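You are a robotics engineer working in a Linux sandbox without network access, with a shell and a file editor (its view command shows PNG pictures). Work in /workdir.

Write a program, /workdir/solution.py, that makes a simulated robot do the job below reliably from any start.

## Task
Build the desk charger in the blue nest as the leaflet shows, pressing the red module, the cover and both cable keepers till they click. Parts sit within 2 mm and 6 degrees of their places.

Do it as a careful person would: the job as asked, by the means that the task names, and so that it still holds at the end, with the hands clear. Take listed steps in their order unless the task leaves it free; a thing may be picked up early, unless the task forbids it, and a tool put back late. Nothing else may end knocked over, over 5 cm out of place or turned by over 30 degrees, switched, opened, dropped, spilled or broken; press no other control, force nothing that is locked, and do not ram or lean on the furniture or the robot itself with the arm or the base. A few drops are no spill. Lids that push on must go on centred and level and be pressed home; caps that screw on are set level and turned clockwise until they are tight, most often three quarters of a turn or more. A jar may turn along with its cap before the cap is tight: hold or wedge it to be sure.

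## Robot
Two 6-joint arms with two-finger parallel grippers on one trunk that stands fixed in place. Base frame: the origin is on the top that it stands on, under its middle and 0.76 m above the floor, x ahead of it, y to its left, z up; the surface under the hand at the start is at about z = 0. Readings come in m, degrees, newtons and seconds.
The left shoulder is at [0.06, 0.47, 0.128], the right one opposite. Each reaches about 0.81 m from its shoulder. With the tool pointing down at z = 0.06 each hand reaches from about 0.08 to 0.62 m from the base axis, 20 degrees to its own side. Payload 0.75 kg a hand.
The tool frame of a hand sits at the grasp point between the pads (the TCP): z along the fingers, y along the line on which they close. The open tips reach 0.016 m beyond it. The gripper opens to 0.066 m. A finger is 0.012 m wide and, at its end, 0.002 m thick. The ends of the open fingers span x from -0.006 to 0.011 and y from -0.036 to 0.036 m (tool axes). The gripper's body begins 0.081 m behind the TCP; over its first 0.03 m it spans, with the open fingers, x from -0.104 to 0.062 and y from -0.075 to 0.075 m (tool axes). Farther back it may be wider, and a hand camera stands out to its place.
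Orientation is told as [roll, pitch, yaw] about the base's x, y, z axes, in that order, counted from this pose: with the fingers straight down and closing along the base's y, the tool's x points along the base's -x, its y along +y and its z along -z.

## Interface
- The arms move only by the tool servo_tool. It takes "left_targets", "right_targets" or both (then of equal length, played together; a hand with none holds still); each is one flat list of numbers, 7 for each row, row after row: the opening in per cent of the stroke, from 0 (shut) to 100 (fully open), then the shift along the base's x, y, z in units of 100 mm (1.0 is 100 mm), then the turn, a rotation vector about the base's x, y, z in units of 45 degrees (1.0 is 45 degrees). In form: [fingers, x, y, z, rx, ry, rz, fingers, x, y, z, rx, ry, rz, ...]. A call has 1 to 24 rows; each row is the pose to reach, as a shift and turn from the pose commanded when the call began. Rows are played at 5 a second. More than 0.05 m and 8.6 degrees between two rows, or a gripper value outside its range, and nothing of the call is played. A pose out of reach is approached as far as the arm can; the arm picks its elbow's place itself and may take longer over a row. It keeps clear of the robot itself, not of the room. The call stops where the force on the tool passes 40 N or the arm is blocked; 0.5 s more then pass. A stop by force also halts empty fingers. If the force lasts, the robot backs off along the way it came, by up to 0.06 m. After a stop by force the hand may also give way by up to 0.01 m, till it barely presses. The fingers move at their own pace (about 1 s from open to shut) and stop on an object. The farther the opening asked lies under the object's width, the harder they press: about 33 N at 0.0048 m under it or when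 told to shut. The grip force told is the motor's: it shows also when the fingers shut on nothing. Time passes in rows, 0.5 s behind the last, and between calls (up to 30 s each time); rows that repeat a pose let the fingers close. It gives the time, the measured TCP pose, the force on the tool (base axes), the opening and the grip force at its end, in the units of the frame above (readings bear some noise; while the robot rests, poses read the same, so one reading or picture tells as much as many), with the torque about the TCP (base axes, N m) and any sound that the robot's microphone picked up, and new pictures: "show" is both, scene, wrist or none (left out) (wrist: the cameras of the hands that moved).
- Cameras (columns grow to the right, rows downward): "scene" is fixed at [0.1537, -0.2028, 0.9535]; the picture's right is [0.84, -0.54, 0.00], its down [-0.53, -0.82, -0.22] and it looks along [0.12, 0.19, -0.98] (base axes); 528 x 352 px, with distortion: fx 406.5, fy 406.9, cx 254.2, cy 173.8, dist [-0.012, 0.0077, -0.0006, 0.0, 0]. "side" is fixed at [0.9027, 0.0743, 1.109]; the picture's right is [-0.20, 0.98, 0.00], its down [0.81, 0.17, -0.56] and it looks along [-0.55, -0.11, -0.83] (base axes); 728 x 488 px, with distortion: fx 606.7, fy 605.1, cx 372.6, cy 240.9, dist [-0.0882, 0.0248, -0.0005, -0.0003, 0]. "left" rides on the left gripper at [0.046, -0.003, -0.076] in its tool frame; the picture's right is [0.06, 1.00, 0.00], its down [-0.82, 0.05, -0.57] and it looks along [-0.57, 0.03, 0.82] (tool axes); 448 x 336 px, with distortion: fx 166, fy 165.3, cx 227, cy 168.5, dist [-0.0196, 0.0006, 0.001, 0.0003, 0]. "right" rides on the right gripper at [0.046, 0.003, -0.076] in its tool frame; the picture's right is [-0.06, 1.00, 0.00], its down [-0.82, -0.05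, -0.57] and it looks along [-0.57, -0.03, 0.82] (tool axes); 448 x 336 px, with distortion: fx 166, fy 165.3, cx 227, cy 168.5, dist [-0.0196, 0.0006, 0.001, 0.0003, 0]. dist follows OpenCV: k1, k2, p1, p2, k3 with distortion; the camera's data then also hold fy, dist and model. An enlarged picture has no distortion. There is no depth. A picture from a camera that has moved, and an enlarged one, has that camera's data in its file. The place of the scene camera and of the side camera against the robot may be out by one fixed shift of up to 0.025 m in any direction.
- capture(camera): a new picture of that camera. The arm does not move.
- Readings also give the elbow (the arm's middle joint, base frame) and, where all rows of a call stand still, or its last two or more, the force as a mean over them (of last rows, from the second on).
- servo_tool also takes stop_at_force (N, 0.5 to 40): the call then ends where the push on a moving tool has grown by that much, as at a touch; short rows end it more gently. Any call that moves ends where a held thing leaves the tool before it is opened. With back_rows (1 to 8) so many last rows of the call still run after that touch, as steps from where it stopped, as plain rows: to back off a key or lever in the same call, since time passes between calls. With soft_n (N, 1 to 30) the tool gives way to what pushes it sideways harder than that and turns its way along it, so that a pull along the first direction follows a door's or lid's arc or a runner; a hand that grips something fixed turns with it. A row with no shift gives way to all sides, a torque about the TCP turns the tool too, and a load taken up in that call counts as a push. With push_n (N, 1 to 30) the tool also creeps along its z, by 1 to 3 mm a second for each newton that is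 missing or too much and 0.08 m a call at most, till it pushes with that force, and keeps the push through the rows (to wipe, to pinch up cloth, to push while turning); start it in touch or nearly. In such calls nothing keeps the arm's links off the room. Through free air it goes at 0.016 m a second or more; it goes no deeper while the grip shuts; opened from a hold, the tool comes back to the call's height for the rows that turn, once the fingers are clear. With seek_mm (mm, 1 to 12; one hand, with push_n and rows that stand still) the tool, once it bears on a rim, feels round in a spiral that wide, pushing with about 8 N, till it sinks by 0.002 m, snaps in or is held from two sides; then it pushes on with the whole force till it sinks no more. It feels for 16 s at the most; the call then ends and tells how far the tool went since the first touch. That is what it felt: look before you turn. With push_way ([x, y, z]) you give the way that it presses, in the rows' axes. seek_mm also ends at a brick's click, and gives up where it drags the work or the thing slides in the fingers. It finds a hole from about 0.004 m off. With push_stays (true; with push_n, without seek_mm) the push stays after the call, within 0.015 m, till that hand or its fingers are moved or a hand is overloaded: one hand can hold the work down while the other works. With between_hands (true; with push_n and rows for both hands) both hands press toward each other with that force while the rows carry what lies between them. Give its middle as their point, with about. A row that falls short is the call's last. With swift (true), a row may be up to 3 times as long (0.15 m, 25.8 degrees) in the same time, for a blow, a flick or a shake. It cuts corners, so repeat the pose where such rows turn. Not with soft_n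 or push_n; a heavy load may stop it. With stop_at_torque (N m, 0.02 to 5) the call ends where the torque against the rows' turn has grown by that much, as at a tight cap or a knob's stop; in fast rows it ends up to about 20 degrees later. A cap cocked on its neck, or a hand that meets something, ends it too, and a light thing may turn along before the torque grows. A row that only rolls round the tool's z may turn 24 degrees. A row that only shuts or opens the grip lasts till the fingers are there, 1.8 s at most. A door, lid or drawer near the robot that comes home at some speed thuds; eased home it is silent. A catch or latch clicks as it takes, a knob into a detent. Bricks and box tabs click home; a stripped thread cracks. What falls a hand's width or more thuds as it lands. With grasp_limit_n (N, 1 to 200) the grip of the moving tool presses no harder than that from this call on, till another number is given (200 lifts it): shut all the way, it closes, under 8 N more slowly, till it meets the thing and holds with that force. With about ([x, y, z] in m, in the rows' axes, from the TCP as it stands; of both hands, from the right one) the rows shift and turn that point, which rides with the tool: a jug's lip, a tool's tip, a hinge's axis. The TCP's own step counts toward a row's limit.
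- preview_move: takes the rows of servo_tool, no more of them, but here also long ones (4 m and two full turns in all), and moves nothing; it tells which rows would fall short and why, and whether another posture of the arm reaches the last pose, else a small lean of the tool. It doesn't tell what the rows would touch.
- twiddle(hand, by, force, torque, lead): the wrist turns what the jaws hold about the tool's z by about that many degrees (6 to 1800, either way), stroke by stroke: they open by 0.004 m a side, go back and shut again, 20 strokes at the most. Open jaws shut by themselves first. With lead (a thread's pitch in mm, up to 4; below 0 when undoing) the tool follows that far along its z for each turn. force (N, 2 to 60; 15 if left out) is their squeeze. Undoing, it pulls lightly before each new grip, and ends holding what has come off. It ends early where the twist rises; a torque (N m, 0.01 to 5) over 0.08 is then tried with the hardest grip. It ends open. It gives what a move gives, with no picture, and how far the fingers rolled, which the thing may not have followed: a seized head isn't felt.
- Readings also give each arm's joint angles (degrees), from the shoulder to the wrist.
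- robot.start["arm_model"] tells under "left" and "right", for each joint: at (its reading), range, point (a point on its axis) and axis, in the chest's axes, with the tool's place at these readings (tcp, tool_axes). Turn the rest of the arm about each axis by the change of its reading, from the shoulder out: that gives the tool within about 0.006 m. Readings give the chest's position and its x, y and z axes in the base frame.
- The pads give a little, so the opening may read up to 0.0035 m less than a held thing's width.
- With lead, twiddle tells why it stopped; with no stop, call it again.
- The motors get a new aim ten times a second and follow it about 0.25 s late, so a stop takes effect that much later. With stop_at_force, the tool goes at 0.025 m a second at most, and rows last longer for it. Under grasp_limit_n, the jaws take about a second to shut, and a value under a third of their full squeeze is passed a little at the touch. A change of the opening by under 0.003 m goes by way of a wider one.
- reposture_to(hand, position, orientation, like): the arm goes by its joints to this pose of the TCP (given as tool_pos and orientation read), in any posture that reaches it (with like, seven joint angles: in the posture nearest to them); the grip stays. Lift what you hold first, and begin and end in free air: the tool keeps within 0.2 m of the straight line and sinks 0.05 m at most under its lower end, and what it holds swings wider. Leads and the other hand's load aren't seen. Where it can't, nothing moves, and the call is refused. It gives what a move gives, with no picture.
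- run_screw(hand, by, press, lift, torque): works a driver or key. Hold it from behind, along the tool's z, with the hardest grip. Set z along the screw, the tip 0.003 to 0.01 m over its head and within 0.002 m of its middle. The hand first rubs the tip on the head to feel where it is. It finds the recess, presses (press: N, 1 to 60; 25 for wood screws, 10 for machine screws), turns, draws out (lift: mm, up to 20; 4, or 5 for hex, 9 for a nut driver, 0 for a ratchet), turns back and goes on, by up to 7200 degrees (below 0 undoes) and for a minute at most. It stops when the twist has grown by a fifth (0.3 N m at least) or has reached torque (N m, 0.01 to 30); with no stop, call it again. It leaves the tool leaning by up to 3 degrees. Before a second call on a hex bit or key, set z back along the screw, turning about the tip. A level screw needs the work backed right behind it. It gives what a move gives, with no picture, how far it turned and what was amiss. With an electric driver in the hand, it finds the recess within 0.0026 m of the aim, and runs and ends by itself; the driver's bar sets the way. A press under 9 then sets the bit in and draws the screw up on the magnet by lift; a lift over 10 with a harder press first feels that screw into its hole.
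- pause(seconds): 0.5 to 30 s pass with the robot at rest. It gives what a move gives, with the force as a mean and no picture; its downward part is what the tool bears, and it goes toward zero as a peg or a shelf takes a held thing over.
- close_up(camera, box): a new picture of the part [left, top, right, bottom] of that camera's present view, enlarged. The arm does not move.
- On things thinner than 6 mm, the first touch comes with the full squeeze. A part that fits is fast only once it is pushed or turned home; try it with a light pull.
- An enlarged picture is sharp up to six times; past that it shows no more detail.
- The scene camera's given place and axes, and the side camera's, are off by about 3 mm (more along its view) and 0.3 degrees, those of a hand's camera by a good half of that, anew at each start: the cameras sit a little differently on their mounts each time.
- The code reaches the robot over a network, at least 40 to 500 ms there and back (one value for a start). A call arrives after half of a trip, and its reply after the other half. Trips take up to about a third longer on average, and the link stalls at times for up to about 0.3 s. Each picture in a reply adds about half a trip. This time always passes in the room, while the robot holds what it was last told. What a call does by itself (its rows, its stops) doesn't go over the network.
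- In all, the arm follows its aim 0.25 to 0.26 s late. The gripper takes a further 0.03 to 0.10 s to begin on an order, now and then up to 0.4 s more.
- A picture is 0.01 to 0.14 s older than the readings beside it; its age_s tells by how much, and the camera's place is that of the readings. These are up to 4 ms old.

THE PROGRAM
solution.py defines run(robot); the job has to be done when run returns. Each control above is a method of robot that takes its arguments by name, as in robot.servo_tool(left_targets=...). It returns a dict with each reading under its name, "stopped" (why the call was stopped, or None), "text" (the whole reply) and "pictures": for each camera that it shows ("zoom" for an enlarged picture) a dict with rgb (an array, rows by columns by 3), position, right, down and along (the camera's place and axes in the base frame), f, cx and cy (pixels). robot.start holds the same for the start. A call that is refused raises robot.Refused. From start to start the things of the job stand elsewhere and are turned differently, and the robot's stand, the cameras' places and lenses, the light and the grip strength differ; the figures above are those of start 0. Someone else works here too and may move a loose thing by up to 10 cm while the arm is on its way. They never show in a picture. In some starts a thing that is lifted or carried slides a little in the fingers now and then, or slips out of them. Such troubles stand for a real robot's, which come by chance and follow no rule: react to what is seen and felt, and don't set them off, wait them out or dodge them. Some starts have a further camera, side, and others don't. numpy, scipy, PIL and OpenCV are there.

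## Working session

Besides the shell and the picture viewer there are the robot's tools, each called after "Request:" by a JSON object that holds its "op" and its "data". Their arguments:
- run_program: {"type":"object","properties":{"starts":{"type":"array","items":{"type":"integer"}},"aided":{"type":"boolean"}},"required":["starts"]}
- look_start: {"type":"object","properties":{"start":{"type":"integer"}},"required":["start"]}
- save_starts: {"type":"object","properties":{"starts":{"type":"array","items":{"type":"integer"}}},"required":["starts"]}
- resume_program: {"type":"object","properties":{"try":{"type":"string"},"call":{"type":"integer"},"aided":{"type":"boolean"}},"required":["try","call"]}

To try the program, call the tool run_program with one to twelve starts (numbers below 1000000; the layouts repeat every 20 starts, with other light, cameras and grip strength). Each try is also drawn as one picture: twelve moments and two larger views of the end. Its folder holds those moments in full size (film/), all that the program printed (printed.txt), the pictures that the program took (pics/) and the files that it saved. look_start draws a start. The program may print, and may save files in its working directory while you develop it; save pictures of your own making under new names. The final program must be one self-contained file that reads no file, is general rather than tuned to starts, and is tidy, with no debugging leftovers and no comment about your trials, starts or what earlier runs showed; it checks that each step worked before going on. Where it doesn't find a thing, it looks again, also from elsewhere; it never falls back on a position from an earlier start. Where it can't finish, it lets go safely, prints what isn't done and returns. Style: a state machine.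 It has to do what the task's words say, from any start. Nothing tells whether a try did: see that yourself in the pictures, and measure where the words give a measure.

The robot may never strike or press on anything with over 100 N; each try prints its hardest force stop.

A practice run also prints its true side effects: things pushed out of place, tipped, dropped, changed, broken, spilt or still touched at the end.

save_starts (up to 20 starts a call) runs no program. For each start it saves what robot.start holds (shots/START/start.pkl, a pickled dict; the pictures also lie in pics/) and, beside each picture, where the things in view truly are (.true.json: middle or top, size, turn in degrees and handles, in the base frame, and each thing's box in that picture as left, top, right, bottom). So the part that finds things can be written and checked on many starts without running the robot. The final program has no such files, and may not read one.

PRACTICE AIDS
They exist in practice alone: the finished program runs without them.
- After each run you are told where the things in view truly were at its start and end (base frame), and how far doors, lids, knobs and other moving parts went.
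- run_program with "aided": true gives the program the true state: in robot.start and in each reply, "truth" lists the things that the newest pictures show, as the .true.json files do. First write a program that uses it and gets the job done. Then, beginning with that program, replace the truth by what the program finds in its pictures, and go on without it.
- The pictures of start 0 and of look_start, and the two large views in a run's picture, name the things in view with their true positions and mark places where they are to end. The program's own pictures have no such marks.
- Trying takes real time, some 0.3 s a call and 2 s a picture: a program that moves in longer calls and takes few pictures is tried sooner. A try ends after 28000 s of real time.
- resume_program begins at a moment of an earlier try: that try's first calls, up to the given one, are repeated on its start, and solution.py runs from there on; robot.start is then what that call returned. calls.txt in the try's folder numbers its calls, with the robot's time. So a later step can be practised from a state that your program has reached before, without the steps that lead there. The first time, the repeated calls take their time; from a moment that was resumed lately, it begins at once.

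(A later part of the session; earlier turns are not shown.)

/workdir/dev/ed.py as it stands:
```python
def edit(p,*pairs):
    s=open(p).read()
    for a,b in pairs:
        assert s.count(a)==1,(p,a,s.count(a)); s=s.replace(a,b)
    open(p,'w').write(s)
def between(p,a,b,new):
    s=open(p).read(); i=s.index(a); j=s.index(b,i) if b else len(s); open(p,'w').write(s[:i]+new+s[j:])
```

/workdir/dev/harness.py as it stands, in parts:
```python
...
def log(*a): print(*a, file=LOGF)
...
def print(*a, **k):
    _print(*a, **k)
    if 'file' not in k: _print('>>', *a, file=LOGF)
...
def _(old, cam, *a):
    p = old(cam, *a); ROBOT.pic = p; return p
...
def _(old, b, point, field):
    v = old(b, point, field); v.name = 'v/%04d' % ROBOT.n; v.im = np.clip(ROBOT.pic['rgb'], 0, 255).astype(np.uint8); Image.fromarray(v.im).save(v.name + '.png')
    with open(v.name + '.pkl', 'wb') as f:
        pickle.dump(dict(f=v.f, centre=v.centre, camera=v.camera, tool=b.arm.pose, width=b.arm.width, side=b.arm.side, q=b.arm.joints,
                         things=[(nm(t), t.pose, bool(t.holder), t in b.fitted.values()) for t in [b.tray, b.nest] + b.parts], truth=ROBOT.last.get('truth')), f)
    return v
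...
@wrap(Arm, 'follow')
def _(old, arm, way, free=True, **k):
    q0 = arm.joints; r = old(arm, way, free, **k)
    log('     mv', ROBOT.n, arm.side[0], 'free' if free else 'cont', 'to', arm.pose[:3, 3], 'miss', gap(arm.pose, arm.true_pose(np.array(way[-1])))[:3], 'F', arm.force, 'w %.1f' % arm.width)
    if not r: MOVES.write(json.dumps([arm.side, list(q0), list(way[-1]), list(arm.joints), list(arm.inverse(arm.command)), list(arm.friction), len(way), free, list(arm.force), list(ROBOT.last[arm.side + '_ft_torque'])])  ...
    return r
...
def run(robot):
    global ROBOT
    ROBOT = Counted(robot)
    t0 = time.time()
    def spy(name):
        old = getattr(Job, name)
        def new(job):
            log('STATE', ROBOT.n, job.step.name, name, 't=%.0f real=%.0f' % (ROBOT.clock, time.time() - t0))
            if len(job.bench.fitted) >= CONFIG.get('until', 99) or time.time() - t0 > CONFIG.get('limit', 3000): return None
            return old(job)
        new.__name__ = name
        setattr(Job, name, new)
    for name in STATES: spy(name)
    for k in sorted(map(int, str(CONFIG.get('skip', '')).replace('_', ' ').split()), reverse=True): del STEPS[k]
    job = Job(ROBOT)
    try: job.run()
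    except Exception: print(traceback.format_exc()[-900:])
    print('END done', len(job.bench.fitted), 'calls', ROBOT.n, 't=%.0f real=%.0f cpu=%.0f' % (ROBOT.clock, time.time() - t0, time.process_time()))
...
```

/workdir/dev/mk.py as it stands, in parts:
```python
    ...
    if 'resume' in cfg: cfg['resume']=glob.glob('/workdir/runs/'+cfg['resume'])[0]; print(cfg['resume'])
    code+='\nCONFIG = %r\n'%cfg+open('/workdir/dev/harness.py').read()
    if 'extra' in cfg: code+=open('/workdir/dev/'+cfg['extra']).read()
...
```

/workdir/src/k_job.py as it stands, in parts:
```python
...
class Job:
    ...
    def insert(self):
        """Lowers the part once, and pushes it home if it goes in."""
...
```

Request:
{"op": "run_program", "data": {"starts": [120,124,138,121,123,125,127,133,134,130], "aided": true}}

```text
start 120: the program ran to its end; ended at 495 s after 271 calls; force stops 0; side effects: desk cover is still touched; picture: runs/025_start120/film.png
truly, at the start (base frame, m): assembly nest middle [0.19, -0.074, 0.011], turned -76.0 degrees; lower housing middle [0.46, 0.158, 0.021], turned 179.0 degrees; main board middle [0.517, -0.119, 0.018], turned -81.0 degrees; mains inlet middle [0.254, 0.15, 0.011], turned 110.0 degrees; blue port block middle [0.517, -0.065, 0.009], turned 6.0 degrees; orange port block middle [0.361, 0.066, 0.023], turned 162.0 degrees; cooling block middle [0.379, -0.142, 0.021], turned -90.0 degrees; light guide middle [0.277, 0.059, 0.016], turned 4.0 degrees; control module middle [0.202, 0.063, 0.003], turned -66.0 degrees; top cover middle [0.277, -0.223, 0.013], turned 178.0 degrees; cable keeper middle [0.445, -0.027, 0.02], turned -50.0 degrees; cable keeper middle [0.348, -0.014, 0.02], turned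 127.0 degrees; feeder side door middle [0.445, -0.459, 0.271], turned to 0.0 degrees (shut 0.0, open 110.0); torn foam tray middle [0.446, -0.294, 0.01], turned -105.0 degrees; lone unscrewed charger board middle [0.615, -0.335, 0.02], turned -102.0 degrees; charger middle [0.607, -0.414, 0.01], turned 164.0 degrees
truly, at the end (base frame, m): assembly nest middle [0.19, -0.074, 0.011], turned -76.0 degrees; lower housing middle [0.189, -0.074, 0.026], turned 104.0 degrees; main board middle [0.517, -0.119, 0.018], turned -81.0 degrees; mains inlet middle [0.202, -0.121, 0.032], turned 104.0 degrees; blue port block middle [0.165, -0.03, 0.032], turned 104.0 degrees; orange port block middle [0.19, -0.024, 0.032], turned 104.0 degrees; cooling block middle [0.379, -0.142, 0.021], turned -90.0 degrees; light guide middle [0.277, 0.059, 0.016], turned 4.0 degrees; control module middle [0.202, 0.063, 0.003], turned -66.0 degrees; top cover middle [0.188, -0.075, 0.049], turned 105.0 degrees; cable keeper middle [0.445, -0.027, 0.02], turned -50.0 degrees; cable keeper middle [0.348, -0.014, 0.02], turned 127.0 degrees; kit tray middle [0.395, -0.022, 0.006], turned -90.0 degrees; closing jig middle [0.33, 0.22, 0.021], turned -90.0 degrees; torn foam tray middle [0.446, -0.294, 0.01], turned -105.0 degrees; usb test plug middle [0.203, 0.525, 0.004], turned -90.0 degrees
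truly, parts that move: feeder side door turns from 0 (shut) to 110 (open) degrees: 0 at the start, 0 to 0 on the way, 0 at the end; direction switch slides from 0 (shut) to 12 (open) mm: 0 at the start, 0 to 0 on the way, 0 at the end; tester power button slides from 0 (shut) to 3 (open) mm: -0 at the start, -0 to -0 on the way, -0 at the end
 last):
  File "solution.py", line 2500, in run
    try: job.run()
         ~~~~~~~^^
  File "solution.py", line 1962, in run
    self.state = self.state()
                 ~~~~~~~~~~^^
  File "solution.py", line 2494, in new
    return old(job)
  File "solution.py", line 2531, in insert
    wiggle(d, (3.1, 2.8, 2.5)[n], xs, 0 * k, 3 * np.sin(k * np.pi / 3)); out.append(state())
    ~~~~~~^^^^^^^^^^^^^^^^^^^^^^^^^^^^^^^^^^^^^^^^^^^^^^^^^^^^^^^^^^^^^
  File "solution.py", line 2516, in wiggle
    arm.follow(arm.aim(np.array([at(d, h, x, y, w) for x, y, w in zip(xs, ys, yaws)])), False, True)
    ~~~~~~~~~~^^^^^^^^^^^^^^^^^^^^^^^^^^^^^^^^^^^^^^^^^^^^^^^^^^^^^^^^^^^^^^^^^^^^^^^^^^^^^^^^^^^^^^
  File "solution.py", line 2418, in new
    def new(*a, **k): return f(old, *a, **k)
                             ~^^^^^^^^^^^^^^
TypeError: _() takes from 3 to 4 positional arguments but 5 were given

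END done 4 calls 271 t=495 real=865 cpu=79

start 124: the program ran to its end; ended at 567 s after 250 calls; force stops 0; side effects: desk cover is still touched; picture: runs/025_start124/film.png
truly, at the start (base frame, m): assembly nest middle [0.184, -0.033, 0.011], turned -160.0 degrees; lower housing middle [0.457, 0.09, 0.02], turned -90.0 degrees; main board middle [0.47, -0.164, 0.023], turned -178.0 degrees; mains inlet middle [0.346, 0.147, 0.023], turned -65.0 degrees; blue port block middle [0.376, -0.173, 0.023], turned -24.0 degrees; orange port block middle [0.315, -0.219, 0.009], turned 99.0 degrees; cooling block middle [0.388, -0.055, 0.017], turned -63.0 degrees; light guide middle [0.278, 0.137, 0.016], turned 123.0 degrees; control module middle [0.225, 0.091, 0.003], turned -155.0 degrees; top cover middle [0.457, -0.038, 0.018], turned -90.0 degrees; cable keeper middle [0.232, -0.148, 0.008], turned -111.0 degrees; cable keeper middle [0.413, 0.203, 0.008], turned 65.0 degrees; closing jig middle [0.33, 0.22, 0.021], turned -90.0 degrees; kit tray middle [0.395, -0.022, 0.006], turned -90.0 degrees; screwed charger board middle [0.475, 0.22, 0.02], turned -80.0 degrees; torn foam tray middle [0.446, -0.294, 0.01], turned -105.0 degrees
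truly, at the end (base frame, m): assembly nest middle [0.184, -0.033, 0.011], turned -160.0 degrees; lower housing middle [0.184, -0.033, 0.026], turned 20.0 degrees; main board middle [0.47, -0.164, 0.023], turned -178.0 degrees; mains inlet middle [0.138, -0.05, 0.033], turned 20.0 degrees; blue port block middle [0.225, -0.005, 0.033], turned 20.0 degrees; orange port block middle [0.234, -0.029, 0.032], turned 20.0 degrees; cooling block middle [0.388, -0.055, 0.017], turned -53.0 degrees; light guide middle [0.278, 0.137, 0.016], turned 123.0 degrees; control module middle [0.225, 0.091, 0.003], turned -155.0 degrees; top cover middle [0.183, -0.034, 0.049], turned 19.0 degrees; cable keeper middle [0.232, -0.148, 0.008], turned -111.0 degrees; cable keeper middle [0.413, 0.203, 0.008], turned 65.0 degrees; kit tray middle [0.395, -0.022, 0.006], turned -90.0 degrees; closing jig middle [0.33, 0.22, 0.021], turned -90.0 degrees; torn foam tray middle [0.446, -0.294, 0.01], turned -105.0 degrees; screwed charger board middle [0.475, 0.22, 0.02], turned -80.0 degrees
truly, parts that move: feeder side door turns from 0 (shut) to 110 (open) degrees: 0 at the start, 0 to 0 on the way, 0 at the end
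 last):
  File "solution.py", line 2500, in run
    try: job.run()
         ~~~~~~~^^
  File "solution.py", line 1962, in run
    self.state = self.state()
                 ~~~~~~~~~~^^
  File "solution.py", line 2494, in new
    return old(job)
  File "solution.py", line 2531, in insert
    wiggle(d, (3.1, 2.8, 2.5)[n], xs, 0 * k, 3 * np.sin(k * np.pi / 3)); out.append(state())
    ~~~~~~^^^^^^^^^^^^^^^^^^^^^^^^^^^^^^^^^^^^^^^^^^^^^^^^^^^^^^^^^^^^^
  File "solution.py", line 2516, in wiggle
    arm.follow(arm.aim(np.array([at(d, h, x, y, w) for x, y, w in zip(xs, ys, yaws)])), False, True)
    ~~~~~~~~~~^^^^^^^^^^^^^^^^^^^^^^^^^^^^^^^^^^^^^^^^^^^^^^^^^^^^^^^^^^^^^^^^^^^^^^^^^^^^^^^^^^^^^^
  File "solution.py", line 2418, in new
    def new(*a, **k): return f(old, *a, **k)
                             ~^^^^^^^^^^^^^^
TypeError: _() takes from 3 to 4 positional arguments but 5 were given

END done 4 calls 250 t=567 real=986 cpu=79

start 138: the program ran to its end; ended at 845 s after 398 calls; force stops 0; side effects: jig was pushed out of place; desk cover is still touched; picture: runs/025_start138/film.png
truly, at the start (base frame, m): assembly nest middle [0.18, 0.058, 0.011], turned -158.0 degrees; lower housing middle [0.457, 0.19, 0.02], turned -90.0 degrees; main board middle [0.455, -0.05, 0.022], turned -90.0 degrees; mains inlet middle [0.33, -0.009, 0.023], turned 152.0 degrees; blue port block middle [0.389, 0.273, 0.009], turned 22.0 degrees; orange port block middle [0.285, -0.119, 0.009], turned -33.0 degrees; cooling block middle [0.517, 0.014, 0.005], turned 29.0 degrees; light guide middle [0.38, 0.126, 0.026], turned -92.0 degrees; control module middle [0.242, -0.059, 0.003], turned -71.0 degrees; top cover middle [0.457, 0.062, 0.018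], turned -90.0 degrees; cable keeper middle [0.191, 0.199, 0.008], turned -45.0 degrees; cable keeper middle [0.287, -0.168, 0.008], turned -11.0 degrees; closing jig middle [0.33, 0.32, 0.021], turned -90.0 degrees; torn foam tray middle [0.446, -0.194, 0.01], turned -105.0 degrees; screwed charger board middle [0.475, 0.32, 0.02], turned -80.0 degrees; kit tray middle [0.395, 0.078, 0.006], turned -90.0 degrees
truly, at the end (base frame, m): assembly nest middle [0.18, 0.058, 0.011], turned -158.0 degrees; lower housing middle [0.179, 0.057, 0.026], turned 22.0 degrees; main board middle [0.455, -0.05, 0.022], turned -90.0 degrees; mains inlet middle [0.134, 0.039, 0.032], turned 22.0 degrees; blue port block middle [0.22, 0.087, 0.032], turned 21.0 degrees; orange port block middle [0.229, 0.063, 0.032], turned 22.0 degrees; cooling block middle [0.517, 0.014, 0.005], turned 29.0 degrees; light guide middle [0.38, 0.126, 0.026], turned -92.0 degrees; control module middle [0.242, -0.059, 0.003], turned -71.0 degrees; top cover middle [0.18, 0.057, 0.049], turned 22.0 degrees; cable keeper middle [0.191, 0.199, 0.008], turned -45.0 degrees; cable keeper middle [0.287, -0.168, 0.008], turned -11.0 degrees; kit tray middle [0.395, 0.078, 0.006], turned -90.0 degrees; closing jig middle [0.26, 0.333, 0.021], turned -163.0 degrees; torn foam tray middle [0.446, -0.194, 0.01], turned -105.0 degrees; fitted charger board middle [0.291, 0.434, 0.01], turned -50.0 degrees
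truly, parts that move: feeder side door turns from 0 (shut) to 110 (open) degrees: 0 at the start, 0 to 0 on the way, 0 at the end
 last):
  File "solution.py", line 2500, in run
    try: job.run()
         ~~~~~~~^^
  File "solution.py", line 1962, in run
    self.state = self.state()
                 ~~~~~~~~~~^^
  File "solution.py", line 2494, in new
    return old(job)
  File "solution.py", line 2531, in insert
    wiggle(d, (3.1, 2.8, 2.5)[n], xs, 0 * k, 3 * np.sin(k * np.pi / 3)); out.append(state())
    ~~~~~~^^^^^^^^^^^^^^^^^^^^^^^^^^^^^^^^^^^^^^^^^^^^^^^^^^^^^^^^^^^^^
  File "solution.py", line 2516, in wiggle
    arm.follow(arm.aim(np.array([at(d, h, x, y, w) for x, y, w in zip(xs, ys, yaws)])), False, True)
    ~~~~~~~~~~^^^^^^^^^^^^^^^^^^^^^^^^^^^^^^^^^^^^^^^^^^^^^^^^^^^^^^^^^^^^^^^^^^^^^^^^^^^^^^^^^^^^^^
  File "solution.py", line 2418, in new
    def new(*a, **k): return f(old, *a, **k)
                             ~^^^^^^^^^^^^^^
TypeError: _() takes from 3 to 4 positional arguments but 5 were given

END done 4 calls 398 t=845 real=1460 cpu=126

start 121: the program ran to its end; ended at 469 s after 206 calls; force stops 0; side effects: desk cover is still touched; picture: runs/025_start121/film.png
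truly, at the start (base frame, m): assembly nest middle [0.226, -0.028, 0.011], turned -85.0 degrees; lower housing middle [0.457, 0.09, 0.02], turned -90.0 degrees; main board middle [0.455, -0.15, 0.022], turned -90.0 degrees; mains inlet middle [0.515, 0.114, 0.011], turned -129.0 degrees; blue port block middle [0.507, -0.143, 0.011], turned 176.0 degrees; orange port block middle [0.206, -0.152, 0.011], turned -100.0 degrees; cooling block middle [0.275, -0.185, 0.005], turned -129.0 degrees; light guide middle [0.19, 0.098, 0.016], turned -177.0 degrees; control module middle [0.261, 0.133, 0.003], turned 7.0 degrees; top cover middle [0.457, -0.038, 0.018], turned -90.0 degrees; cable keeper middle [0.327, 0.021, 0.02], turned 179.0 degrees; cable keeper middle [0.369, -0.129, 0.02], turned -87.0 degrees; kit tray middle [0.395, -0.022, 0.006], turned -90.0 degrees; closing jig middle [0.33, 0.22, 0.021], turned -90.0 degrees; screwed charger board middle [0.475, 0.22, 0.02], turned -80.0 degrees; torn foam tray middle [0.446, -0.294, 0.01], turned -105.0 degrees
truly, at the end (base frame, m): assembly nest middle [0.226, -0.028, 0.011], turned -85.0 degrees; lower housing middle [0.225, -0.028, 0.026], turned 95.0 degrees; main board middle [0.455, -0.15, 0.022], turned -90.0 degrees; mains inlet middle [0.23, -0.076, 0.032], turned 95.0 degrees; blue port block middle [0.208, 0.019, 0.033], turned 94.0 degrees; orange port block middle [0.234, 0.021, 0.033], turned 95.0 degrees; cooling block middle [0.275, -0.185, 0.005], turned -129.0 degrees; light guide middle [0.19, 0.098, 0.016], turned -177.0 degrees; control module middle [0.261, 0.133, 0.003], turned 7.0 degrees; top cover middle [0.225, -0.027, 0.049], turned 95.0 degrees; cable keeper middle [0.327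, 0.021, 0.02], turned 180.0 degrees; cable keeper middle [0.369, -0.129, 0.02], turned -87.0 degrees; kit tray middle [0.395, -0.022, 0.006], turned -90.0 degrees; closing jig middle [0.33, 0.22, 0.021], turned -90.0 degrees; screwed charger board middle [0.475, 0.22, 0.02], turned -80.0 degrees; torn foam tray middle [0.446, -0.294, 0.01], turned -105.0 degrees
truly, parts that move: feeder side door turns from 0 (shut) to 110 (open) degrees: 0 at the start, 0 to 0 on the way, 0 at the end; tester power button slides from 0 (shut) to 3 (open) mm: -0 at the start, -0 to -0 on the way, -0 at the end
 last):
  File "solution.py", line 2500, in run
    try: job.run()
         ~~~~~~~^^
  File "solution.py", line 1962, in run
    self.state = self.state()
                 ~~~~~~~~~~^^
  File "solution.py", line 2494, in new
    return old(job)
  File "solution.py", line 2531, in insert
    wiggle(d, (3.1, 2.8, 2.5)[n], xs, 0 * k, 3 * np.sin(k * np.pi / 3)); out.append(state())
    ~~~~~~^^^^^^^^^^^^^^^^^^^^^^^^^^^^^^^^^^^^^^^^^^^^^^^^^^^^^^^^^^^^^
  File "solution.py", line 2516, in wiggle
    arm.follow(arm.aim(np.array([at(d, h, x, y, w) for x, y, w in zip(xs, ys, yaws)])), False, True)
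    ~~~~~~~~~~^^^^^^^^^^^^^^^^^^^^^^^^^^^^^^^^^^^^^^^^^^^^^^^^^^^^^^^^^^^^^^^^^^^^^^^^^^^^^^^^^^^^^^
  File "solution.py", line 2418, in new
    def new(*a, **k): return f(old, *a, **k)
                             ~^^^^^^^^^^^^^^
TypeError: _() takes from 3 to 4 positional arguments but 5 were given

END done 4 calls 206 t=468 real=817 cpu=54

start 123: the program ran to its end; ended at 476 s after 272 calls; force stops 0; side effects: desk cover is still touched; picture: runs/025_start123/film.png
truly, at the start (base frame, m): assembly nest middle [0.17, -0.093, 0.011], turned 160.0 degrees; lower housing middle [0.457, -0.01, 0.02], turned -90.0 degrees; main board middle [0.455, -0.25, 0.022], turned -90.0 degrees; mains inlet middle [0.437, 0.086, 0.011], turned -178.0 degrees; blue port block middle [0.384, -0.232, 0.023], turned 130.0 degrees; orange port block middle [0.371, -0.272, 0.023], turned 117.0 degrees; cooling block middle [0.521, 0.049, 0.005], turned -2.0 degrees; light guide middle [0.22, -0.257, 0.016], turned -73.0 degrees; control module middle [0.325, -0.002, 0.018], turned -90.0 degrees; top cover middle [0.457, -0.138, 0.018], turned -90.0 degrees; cable keeper middle [0.512, -0.251, 0.007], turned 164.0 degrees; cable keeper middle [0.262, -0.271, 0.008], turned -48.0 degrees; closing jig middle [0.33, 0.12, 0.021], turned -90.0 degrees; screwed charger board middle [0.475, 0.12, 0.02], turned -80.0 degrees; fitted charger board middle [0.291, 0.234, 0.01], turned -50.0 degrees; charger middle [0.3, 0.242, 0.01], turned -50.0 degrees
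truly, at the end (base frame, m): assembly nest middle [0.17, -0.093, 0.011], turned 160.0 degrees; lower housing middle [0.171, -0.093, 0.026], turned -20.0 degrees; main board middle [0.455, -0.25, 0.022], turned -90.0 degrees; mains inlet middle [0.125, -0.077, 0.033], turned -20.0 degrees; blue port block middle [0.221, -0.098, 0.033], turned -20.0 degrees; orange port block middle [0.212, -0.122, 0.032], turned -20.0 degrees; cooling block middle [0.521, 0.049, 0.005], turned -2.0 degrees; light guide middle [0.22, -0.257, 0.016], turned -73.0 degrees; control module middle [0.325, -0.002, 0.018], turned -90.0 degrees; top cover middle [0.17, -0.095, 0.049], turned -20.0 degrees; cable keeper middle [0.512, -0.251, 0.007], turned 164.0 degrees; cable keeper middle [0.262, -0.271, 0.008], turned -48.0 degrees; kit tray middle [0.395, -0.122, 0.006], turned -90.0 degrees; closing jig middle [0.33, 0.12, 0.021], turned -90.0 degrees; fitted charger board middle [0.291, 0.234, 0.01], turned -50.0 degrees; charger middle [0.3, 0.242, 0.01], turned -50.0 degrees
truly, parts that move: tester power button slides from 0 (shut) to 3 (open) mm: -0 at the start, -0 to -0 on the way, -0 at the end; test button slides from 0 (shut) to 3 (open) mm: -0 at the start, -0 to -0 on the way, -0 at the end
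 last):
  File "solution.py", line 2500, in run
    try: job.run()
         ~~~~~~~^^
  File "solution.py", line 1962, in run
    self.state = self.state()
                 ~~~~~~~~~~^^
  File "solution.py", line 2494, in new
    return old(job)
  File "solution.py", line 2531, in insert
    wiggle(d, (3.1, 2.8, 2.5)[n], xs, 0 * k, 3 * np.sin(k * np.pi / 3)); out.append(state())
    ~~~~~~^^^^^^^^^^^^^^^^^^^^^^^^^^^^^^^^^^^^^^^^^^^^^^^^^^^^^^^^^^^^^
  File "solution.py", line 2516, in wiggle
    arm.follow(arm.aim(np.array([at(d, h, x, y, w) for x, y, w in zip(xs, ys, yaws)])), False, True)
    ~~~~~~~~~~^^^^^^^^^^^^^^^^^^^^^^^^^^^^^^^^^^^^^^^^^^^^^^^^^^^^^^^^^^^^^^^^^^^^^^^^^^^^^^^^^^^^^^
  File "solution.py", line 2418, in new
    def new(*a, **k): return f(old, *a, **k)
                             ~^^^^^^^^^^^^^^
TypeError: _() takes from 3 to 4 positional arguments but 5 were given

END done 4 calls 272 t=476 real=888 cpu=64

start 125: the program ran to its end; ended at 543 s after 286 calls; force stops 0; side effects: desk cover is still touched; picture: runs/025_start125/film.png
truly, at the start (base frame, m): assembly nest middle [0.188, -0.107, 0.011], turned -112.0 degrees; lower housing middle [0.446, -0.02, 0.022], turned -16.0 degrees; main board middle [0.455, -0.25, 0.022], turned -90.0 degrees; mains inlet middle [0.414, 0.086, 0.011], turned -151.0 degrees; blue port block middle [0.262, -0.266, 0.011], turned 136.0 degrees; orange port block middle [0.521, -0.161, 0.011], turned 145.0 degrees; cooling block middle [0.385, -0.157, 0.017], turned -18.0 degrees; light guide middle [0.22, 0.042, 0.016], turned -46.0 degrees; control module middle [0.27, -0.08, 0.003], turned -12.0 degrees; top cover middle [0.457, -0.138, 0.018], turned -90.0 degrees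; cable keeper middle [0.534, 0.102, 0.008], turned 161.0 degrees; cable keeper middle [0.266, -0.375, 0.008], turned 106.0 degrees; closing jig middle [0.33, 0.12, 0.021], turned -90.0 degrees; screwed charger board middle [0.475, 0.12, 0.02], turned -80.0 degrees; torn foam tray middle [0.446, -0.394, 0.01], turned -105.0 degrees; feeder side door middle [0.445, -0.559, 0.271], turned to 0.0 degrees (shut 0.0, open 110.0)
truly, at the end (base frame, m): assembly nest middle [0.188, -0.106, 0.011], turned -112.0 degrees; lower housing middle [0.188, -0.106, 0.026], turned -112.0 degrees; main board middle [0.455, -0.25, 0.022], turned -90.0 degrees; mains inlet middle [0.206, -0.061, 0.033], turned -112.0 degrees; blue port block middle [0.182, -0.156, 0.033], turned -112.0 degrees; orange port block middle [0.158, -0.147, 0.033], turned -113.0 degrees; cooling block middle [0.385, -0.157, 0.017], turned -123.0 degrees; light guide middle [0.22, 0.042, 0.016], turned -46.0 degrees; control module middle [0.27, -0.08, 0.003], turned -12.0 degrees; top cover middle [0.188, -0.107, 0.047], turned -112.0 degrees; cable keeper middle [0.534, 0.102, 0.008], turned 161.0 degrees; cable keeper middle [0.266, -0.375, 0.008], turned 106.0 degrees; kit tray middle [0.395, -0.122, 0.006], turned -90.0 degrees; closing jig middle [0.33, 0.12, 0.021], turned -90.0 degrees; fitted charger board middle [0.291, 0.234, 0.01], turned -50.0 degrees; charger middle [0.3, 0.242, 0.01], turned -50.0 degrees
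truly, parts that move: feeder side door turns from 0 (shut) to 110 (open) degrees: 0 at the start, 0 to 0 on the way, 0 at the end; tester power button slides from 0 (shut) to 3 (open) mm: -0 at the start, -0 to -0 on the way, -0 at the end
 last):
  File "solution.py", line 2500, in run
    try: job.run()
         ~~~~~~~^^
  File "solution.py", line 1962, in run
    self.state = self.state()
                 ~~~~~~~~~~^^
  File "solution.py", line 2494, in new
    return old(job)
  File "solution.py", line 2531, in insert
    wiggle(d, (3.1, 2.8, 2.5)[n], xs, 0 * k, 3 * np.sin(k * np.pi / 3)); out.append(state())
    ~~~~~~^^^^^^^^^^^^^^^^^^^^^^^^^^^^^^^^^^^^^^^^^^^^^^^^^^^^^^^^^^^^^
  File "solution.py", line 2516, in wiggle
    arm.follow(arm.aim(np.array([at(d, h, x, y, w) for x, y, w in zip(xs, ys, yaws)])), False, True)
    ~~~~~~~~~~^^^^^^^^^^^^^^^^^^^^^^^^^^^^^^^^^^^^^^^^^^^^^^^^^^^^^^^^^^^^^^^^^^^^^^^^^^^^^^^^^^^^^^
  File "solution.py", line 2418, in new
    def new(*a, **k): return f(old, *a, **k)
                             ~^^^^^^^^^^^^^^
TypeError: _() takes from 3 to 4 positional arguments but 5 were given

END done 4 calls 286 t=543 real=1012 cpu=59

start 127: the program ran to its end; ended at 406 s after 207 calls; force stops 0; side effects: desk cover is still touched; picture: runs/025_start127/film.png
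truly, at the start (base frame, m): assembly nest middle [0.179, -0.134, 0.011], turned 105.0 degrees; lower housing middle [0.457, 0.04, 0.02], turned -90.0 degrees; main board middle [0.308, -0.26, 0.02], turned -28.0 degrees; mains inlet middle [0.222, 0.046, 0.011], turned -92.0 degrees; blue port block middle [0.345, -0.148, 0.023], turned -165.0 degrees; orange port block middle [0.346, -0.082, 0.023], turned -73.0 degrees; cooling block middle [0.506, -0.225, 0.012], turned 180.0 degrees; light guide middle [0.177, 0.031, 0.016], turned 112.0 degrees; control module middle [0.325, 0.048, 0.018], turned -90.0 degrees; top cover middle [0.457, -0.088, 0.018], turned -90.0 degrees; cable keeper middle [0.275, 0.092, 0.008], turned 34.0 degrees; cable keeper middle [0.469, -0.186, 0.019], turned -88.0 degrees; torn foam tray middle [0.446, -0.344, 0.01], turned -105.0 degrees; feeder side door middle [0.445, -0.509, 0.271], turned to 0.0 degrees (shut 0.0, open 110.0); closing jig middle [0.33, 0.17, 0.021], turned -90.0 degrees; kit tray middle [0.395, -0.072, 0.006], turned -90.0 degrees
truly, at the end (base frame, m): assembly nest middle [0.179, -0.134, 0.011], turned 105.0 degrees; lower housing middle [0.179, -0.134, 0.026], turned -75.0 degrees; main board middle [0.308, -0.26, 0.02], turned -28.0 degrees; mains inlet middle [0.167, -0.087, 0.032], turned -75.0 degrees; blue port block middle [0.204, -0.178, 0.032], turned -75.0 degrees; orange port block middle [0.179, -0.185, 0.032], turned -76.0 degrees; cooling block middle [0.506, -0.225, 0.012], turned 180.0 degrees; light guide middle [0.177, 0.031, 0.016], turned 112.0 degrees; control module middle [0.325, 0.048, 0.018], turned -90.0 degrees; top cover middle [0.18, -0.135, 0.049], turned -75.0 degrees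; cable keeper middle [0.275, 0.092, 0.008], turned 34.0 degrees; cable keeper middle [0.469, -0.186, 0.019], turned -88.0 degrees; kit tray middle [0.395, -0.072, 0.006], turned -90.0 degrees; torn foam tray middle [0.446, -0.344, 0.01], turned -105.0 degrees; closing jig middle [0.33, 0.17, 0.021], turned -90.0 degrees; usb test plug middle [0.203, 0.475, 0.004], turned -90.0 degrees
truly, parts that move: feeder side door turns from 0 (shut) to 110 (open) degrees: 0 at the start, 0 to 0 on the way, 0 at the end; tester power button slides from 0 (shut) to 3 (open) mm: -0 at the start, -0 to -0 on the way, -0 at the end
 last):
  File "solution.py", line 2500, in run
    try: job.run()
         ~~~~~~~^^
  File "solution.py", line 1962, in run
    self.state = self.state()
                 ~~~~~~~~~~^^
  File "solution.py", line 2494, in new
    return old(job)
  File "solution.py", line 2531, in insert
    wiggle(d, (3.1, 2.8, 2.5)[n], xs, 0 * k, 3 * np.sin(k * np.pi / 3)); out.append(state())
    ~~~~~~^^^^^^^^^^^^^^^^^^^^^^^^^^^^^^^^^^^^^^^^^^^^^^^^^^^^^^^^^^^^^
  File "solution.py", line 2516, in wiggle
    arm.follow(arm.aim(np.array([at(d, h, x, y, w) for x, y, w in zip(xs, ys, yaws)])), False, True)
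    ~~~~~~~~~~^^^^^^^^^^^^^^^^^^^^^^^^^^^^^^^^^^^^^^^^^^^^^^^^^^^^^^^^^^^^^^^^^^^^^^^^^^^^^^^^^^^^^^
  File "solution.py", line 2418, in new
    def new(*a, **k): return f(old, *a, **k)
                             ~^^^^^^^^^^^^^^
TypeError: _() takes from 3 to 4 positional arguments but 5 were given

END done 4 calls 207 t=406 real=737 cpu=54

start 133: the program ran to its end; ended at 540 s after 239 calls; force stops 0; side effects: desk cover is still touched; picture: runs/025_start133/film.png
truly, at the start (base frame, m): assembly nest middle [0.23, 0.089, 0.011], turned -92.0 degrees; lower housing middle [0.457, 0.19, 0.02], turned -90.0 degrees; main board middle [0.455, -0.05, 0.022], turned -90.0 degrees; mains inlet middle [0.334, 0.084, 0.023], turned -92.0 degrees; blue port block middle [0.223, -0.059, 0.011], turned -101.0 degrees; orange port block middle [0.384, -0.014, 0.023], turned 99.0 degrees; cooling block middle [0.267, -0.07, 0.005], turned 163.0 degrees; light guide middle [0.327, -0.042, 0.024], turned 39.0 degrees; control module middle [0.269, 0.221, 0.003], turned -40.0 degrees; top cover middle [0.457, 0.062, 0.018], turned -90.0 degrees; cable keeper middle [0.319, 0.136, 0.02], turned -59.0 degrees; cable keeper middle [0.316, -0.111, 0.011], turned 151.0 degrees; kit tray middle [0.395, 0.078, 0.006], turned -90.0 degrees; closing jig middle [0.33, 0.32, 0.021], turned -90.0 degrees; screwed charger board middle [0.475, 0.32, 0.02], turned -80.0 degrees; torn foam tray middle [0.446, -0.194, 0.01], turned -105.0 degrees
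truly, at the end (base frame, m): assembly nest middle [0.23, 0.089, 0.011], turned -92.0 degrees; lower housing middle [0.23, 0.089, 0.026], turned 88.0 degrees; main board middle [0.455, -0.05, 0.022], turned -90.0 degrees; mains inlet middle [0.228, 0.04, 0.033], turned 88.0 degrees; blue port block middle [0.218, 0.138, 0.032], turned 88.0 degrees; orange port block middle [0.244, 0.137, 0.032], turned 88.0 degrees; cooling block middle [0.267, -0.07, 0.005], turned 163.0 degrees; light guide middle [0.327, -0.042, 0.024], turned 39.0 degrees; control module middle [0.269, 0.221, 0.003], turned -40.0 degrees; top cover middle [0.229, 0.089, 0.049], turned 89.0 degrees; cable keeper middle [0.319, 0.136, 0.02], turned -59.0 degrees; cable keeper middle [0.316, -0.11, 0.011], turned 150.0 degrees; kit tray middle [0.395, 0.078, 0.006], turned -90.0 degrees; closing jig middle [0.33, 0.32, 0.021], turned -90.0 degrees; screwed charger board middle [0.475, 0.32, 0.02], turned -80.0 degrees; fitted charger board middle [0.291, 0.434, 0.01], turned -50.0 degrees
truly, parts that move: feeder side door turns from 0 (shut) to 110 (open) degrees: 0 at the start, 0 to 0 on the way, 0 at the end; direction switch slides from 0 (shut) to 12 (open) mm: 0 at the start, 0 to 0 on the way, 0 at the end
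 last):
  File "solution.py", line 2500, in run
    try: job.run()
         ~~~~~~~^^
  File "solution.py", line 1962, in run
    self.state = self.state()
                 ~~~~~~~~~~^^
  File "solution.py", line 2494, in new
    return old(job)
  File "solution.py", line 2531, in insert
    wiggle(d, (3.1, 2.8, 2.5)[n], xs, 0 * k, 3 * np.sin(k * np.pi / 3)); out.append(state())
    ~~~~~~^^^^^^^^^^^^^^^^^^^^^^^^^^^^^^^^^^^^^^^^^^^^^^^^^^^^^^^^^^^^^
  File "solution.py", line 2516, in wiggle
    arm.follow(arm.aim(np.array([at(d, h, x, y, w) for x, y, w in zip(xs, ys, yaws)])), False, True)
    ~~~~~~~~~~^^^^^^^^^^^^^^^^^^^^^^^^^^^^^^^^^^^^^^^^^^^^^^^^^^^^^^^^^^^^^^^^^^^^^^^^^^^^^^^^^^^^^^
  File "solution.py", line 2418, in new
    def new(*a, **k): return f(old, *a, **k)
                             ~^^^^^^^^^^^^^^
TypeError: _() takes from 3 to 4 positional arguments but 5 were given

END done 4 calls 239 t=540 real=962 cpu=62

start 134: the program ran to its end; ended at 403 s after 210 calls; force stops 0; side effects: desk cover is still touched; picture: runs/025_start134/film.png
truly, at the start (base frame, m): assembly nest middle [0.175, -0.053, 0.011], turned -106.0 degrees; lower housing middle [0.457, 0.14, 0.02], turned -90.0 degrees; main board middle [0.503, -0.095, 0.02], turned 91.0 degrees; mains inlet middle [0.223, 0.091, 0.011], turned 179.0 degrees; blue port block middle [0.322, 0.129, 0.023], turned 176.0 degrees; orange port block middle [0.283, 0.145, 0.011], turned -93.0 degrees; cooling block middle [0.507, 0.091, 0.009], turned -180.0 degrees; light guide middle [0.519, -0.029, 0.016], turned 147.0 degrees; control module middle [0.349, 0.214, 0.003], turned 160.0 degrees; top cover middle [0.457, 0.012, 0.018], turned -90.0 degrees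; cable keeper middle [0.348, -0.158, 0.011], turned 180.0 degrees; cable keeper middle [0.364, 0.139, 0.02], turned -105.0 degrees; closing jig middle [0.33, 0.27, 0.021], turned -90.0 degrees; screwed charger board middle [0.475, 0.27, 0.02], turned -80.0 degrees; torn foam tray middle [0.446, -0.244, 0.01], turned -105.0 degrees; kit tray middle [0.395, 0.028, 0.006], turned -90.0 degrees
truly, at the end (base frame, m): assembly nest middle [0.175, -0.053, 0.011], turned -106.0 degrees; lower housing middle [0.175, -0.053, 0.026], turned 74.0 degrees; main board middle [0.503, -0.095, 0.02], turned 91.0 degrees; mains inlet middle [0.161, -0.099, 0.033], turned 74.0 degrees; blue port block middle [0.175, -0.002, 0.033], turned 74.0 degrees; orange port block middle [0.2, -0.009, 0.033], turned 74.0 degrees; cooling block middle [0.507, 0.091, 0.009], turned -180.0 degrees; light guide middle [0.519, -0.029, 0.016], turned 147.0 degrees; control module middle [0.349, 0.214, 0.003], turned 160.0 degrees; top cover middle [0.174, -0.054, 0.051], turned 74.0 degrees; cable keeper middle [0.348, -0.158, 0.011], turned 180.0 degrees; cable keeper middle [0.364, 0.139, 0.02], turned -105.0 degrees; kit tray middle [0.395, 0.028, 0.006], turned -90.0 degrees; torn foam tray middle [0.446, -0.244, 0.01], turned -105.0 degrees; closing jig middle [0.33, 0.27, 0.021], turned -90.0 degrees; electric screwdriver middle [0.268, -0.42, 0.02], turned -33.0 degrees
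truly, parts that move: feeder side door turns from 0 (shut) to 110 (open) degrees: 0 at the start, 0 to 0 on the way, 0 at the end; direction switch slides from 0 (shut) to 12 (open) mm: 0 at the start, 0 to 0 on the way, 0 at the end
 last):
  File "solution.py", line 2500, in run
    try: job.run()
         ~~~~~~~^^
  File "solution.py", line 1962, in run
    self.state = self.state()
                 ~~~~~~~~~~^^
  File "solution.py", line 2494, in new
    return old(job)
  File "solution.py", line 2531, in insert
    wiggle(d, (3.1, 2.8, 2.5)[n], xs, 0 * k, 3 * np.sin(k * np.pi / 3)); out.append(state())
    ~~~~~~^^^^^^^^^^^^^^^^^^^^^^^^^^^^^^^^^^^^^^^^^^^^^^^^^^^^^^^^^^^^^
  File "solution.py", line 2516, in wiggle
    arm.follow(arm.aim(np.array([at(d, h, x, y, w) for x, y, w in zip(xs, ys, yaws)])), False, True)
    ~~~~~~~~~~^^^^^^^^^^^^^^^^^^^^^^^^^^^^^^^^^^^^^^^^^^^^^^^^^^^^^^^^^^^^^^^^^^^^^^^^^^^^^^^^^^^^^^
  File "solution.py", line 2418, in new
    def new(*a, **k): return f(old, *a, **k)
                             ~^^^^^^^^^^^^^^
TypeError: _() takes from 3 to 4 positional arguments but 5 were given

END done 4 calls 210 t=402 real=770 cpu=58

start 130: the program ran to its end; ended at 459 s after 228 calls; force stops 0; side effects: desk cover is still touched; picture: runs/025_start130/film.png
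truly, at the start (base frame, m): assembly nest middle [0.188, -0.068, 0.011], turned -63.0 degrees; lower housing middle [0.457, 0.04, 0.02], turned -90.0 degrees; main board middle [0.426, -0.2, 0.023], turned 38.0 degrees; mains inlet middle [0.345, 0.005, 0.023], turned 60.0 degrees; blue port block middle [0.295, -0.269, 0.011], turned -133.0 degrees; orange port block middle [0.23, 0.087, 0.011], turned -11.0 degrees; cooling block middle [0.522, -0.214, 0.005], turned 166.0 degrees; light guide middle [0.307, -0.314, 0.016], turned -9.0 degrees; control module middle [0.523, -0.171, 0.003], turned 158.0 degrees; top cover middle [0.457, -0.088, 0.018], turned -90.0 degrees; cable keeper middle [0.282, -0.193, 0.007], turned -148.0 degrees; cable keeper middle [0.268, 0.072, 0.008], turned 142.0 degrees; feeder side door middle [0.445, -0.509, 0.271], turned to 0.0 degrees (shut 0.0, open 110.0); closing jig middle [0.33, 0.17, 0.021], turned -90.0 degrees; kit tray middle [0.395, -0.072, 0.006], turned -90.0 degrees; torn foam tray middle [0.446, -0.344, 0.01], turned -105.0 degrees
truly, at the end (base frame, m): assembly nest middle [0.188, -0.068, 0.011], turned -63.0 degrees; lower housing middle [0.188, -0.067, 0.026], turned -63.0 degrees; main board middle [0.426, -0.2, 0.023], turned 38.0 degrees; mains inlet middle [0.166, -0.024, 0.033], turned -63.0 degrees; blue port block middle [0.222, -0.105, 0.032], turned -63.0 degrees; orange port block middle [0.199, -0.117, 0.032], turned -63.0 degrees; cooling block middle [0.522, -0.214, 0.005], turned 166.0 degrees; light guide middle [0.307, -0.314, 0.016], turned -9.0 degrees; control module middle [0.523, -0.171, 0.003], turned 158.0 degrees; top cover middle [0.188, -0.066, 0.049], turned -64.0 degrees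; cable keeper middle [0.282, -0.193, 0.007], turned -148.0 degrees; cable keeper middle [0.268, 0.072, 0.008], turned 142.0 degrees; kit tray middle [0.395, -0.072, 0.006], turned -90.0 degrees; closing jig middle [0.33, 0.17, 0.021], turned -90.0 degrees; fitted charger board middle [0.291, 0.284, 0.01], turned -50.0 degrees; screwed charger board middle [0.475, 0.17, 0.02], turned -80.0 degrees
truly, parts that move: feeder side door turns from 0 (shut) to 110 (open) degrees: 0 at the start, 0 to 0 on the way, 0 at the end; manual feed button slides from 0 (shut) to 3 (open) mm: -0 at the start, -0 to -0 on the way, -0 at the end; tester power button slides from 0 (shut) to 3 (open) mm: -0 at the start, -0 to -0 on the way, -0 at the end; test button slides from 0 (shut) to 3 (open) mm: -0 at the start, -0 to -0 on the way, -0 at the end
 last):
  File "solution.py", line 2500, in run
    try: job.run()
         ~~~~~~~^^
  File "solution.py", line 1962, in run
    self.state = self.state()
                 ~~~~~~~~~~^^
  File "solution.py", line 2494, in new
    return old(job)
  File "solution.py", line 2531, in insert
    wiggle(d, (3.1, 2.8, 2.5)[n], xs, 0 * k, 3 * np.sin(k * np.pi / 3)); out.append(state())
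    ~~~~~~^^^^^^^^^^^^^^^^^^^^^^^^^^^^^^^^^^^^^^^^^^^^^^^^^^^^^^^^^^^^^
  File "solution.py", line 2516, in wiggle
    arm.follow(arm.aim(np.array([at(d, h, x, y, w) for x, y, w in zip(xs, ys, yaws)])), False, True)
    ~~~~~~~~~~^^^^^^^^^^^^^^^^^^^^^^^^^^^^^^^^^^^^^^^^^^^^^^^^^^^^^^^^^^^^^^^^^^^^^^^^^^^^^^^^^^^^^^
  File "solution.py", line 2418, in new
    def new(*a, **k): return f(old, *a, **k)
                             ~^^^^^^^^^^^^^^
TypeError: _() takes from 3 to 4 positional arguments but 5 were given

END done 4 calls 228 t=459 real=812 cpu=50
```

```bash
cd /workdir; python - <<'E'
import sys; sys.path.insert(0,'dev')
from ed import *
edit('dev/harness.py',("def _(old, arm, way, free=True, **k):\n    q0 = arm.joints; r = old(arm, way, free, **k)","def _(old, arm, way, free=True, *a, **k):\n    q0 = arm.joints; r = old(arm, way, free, *a, **k)"),
("    except Exception: print(traceback.format_exc()[-900:])","    except Exception as e: log(traceback.format_exc()); print('CRASH', repr(e)[:150])"))
E
grep -h ">>" runs/025*/log.txt | grep -v "END\|File\|  " | sort | uniq -c; grep -E "STATE.*blue|plan|adopt.*BLUE|STOPPED|>>" runs/025_start138/log.txt | sed -E 's/ +/ /g' | cut -c1-120 | grep -A40 -m1 "blue port" | head -50
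```

```text
STATE 252 blue port block find t=542 real=932
 adopt 0264 BLUE_PORT [389.01 270.61 9.13] yaw 32.6 tilt 89.9 sup [0.55 0.67 0.65 0.72] z [ 9.78 8.63 9.83 10.39]
STATE 264 blue port block choose t=576 real=981
 plan 4.94 left w 21.0 stage lean 0/0 tip [ 3. 0. 10.5] goal [239.09 265.25 9.05]
STATE 264 blue port block pick t=576 real=986
STATE 277 blue port block carry t=605 real=1031
STATE 278 blue port block put_down t=610 real=1041
STATE 284 blue port block find t=620 real=1058
 adopt 0293 BLUE_PORT [224.78 262.58 9.06] yaw -51.3 tilt 90.0 sup [0.73 0.58 0.62 0.65] z [9.23 9.16 9.63 8.69]
STATE 293 blue port block choose t=644 real=1094
 plan 3.29 left w 21.0 stage lean 45/45 tip [1.06 0. 9.44] goal [230. 260. -0.]
STATE 293 blue port block pick t=644 real=1098
STATE 304 blue port block carry t=670 real=1132
STATE 306 blue port block put_down t=677 real=1144
STATE 312 blue port block find t=687 real=1159
 adopt 0316 BLUE_PORT [229.22 261.51 10.5 ] yaw 30.5 tilt 0.2 sup [0.7 0.68] z [ 9.48 10.98]
STATE 316 blue port block choose t=695 real=1171
 plan 0.20 left w 18.1 final lean 0/0 tip [0. 0. 4.5] goal [219.28 86.02 23.12]
STATE 316 blue port block pick t=695 real=1171
STATE 329 blue port block carry t=718 real=1209
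STATE 330 blue port block align t=721 real=1213
STATE 333 blue port block insert t=724 real=1221
STATE 335 blue port block insert t=729 real=1232
STATE 338 blue port block insert t=734 real=1243
STATE 341 blue port block insert t=738 real=1254
STATE 344 blue port block insert t=744 real=1267
STATE 347 blue port block insert t=750 real=1277
STATE 352 blue port block align t=758 real=1295
STATE 356 blue port block insert t=763 real=1306
STATE 365 blue port block check t=780 real=1340
STATE 369 blue port block accept t=786 real=1350
 plan 0.35 left w 58 final lean 1/0 tip [-0. 0. 7.] goal [178.39 55.25 33.91]
>> last):
>> END done 4 calls 398 t=845 real=1460 cpu=126
```

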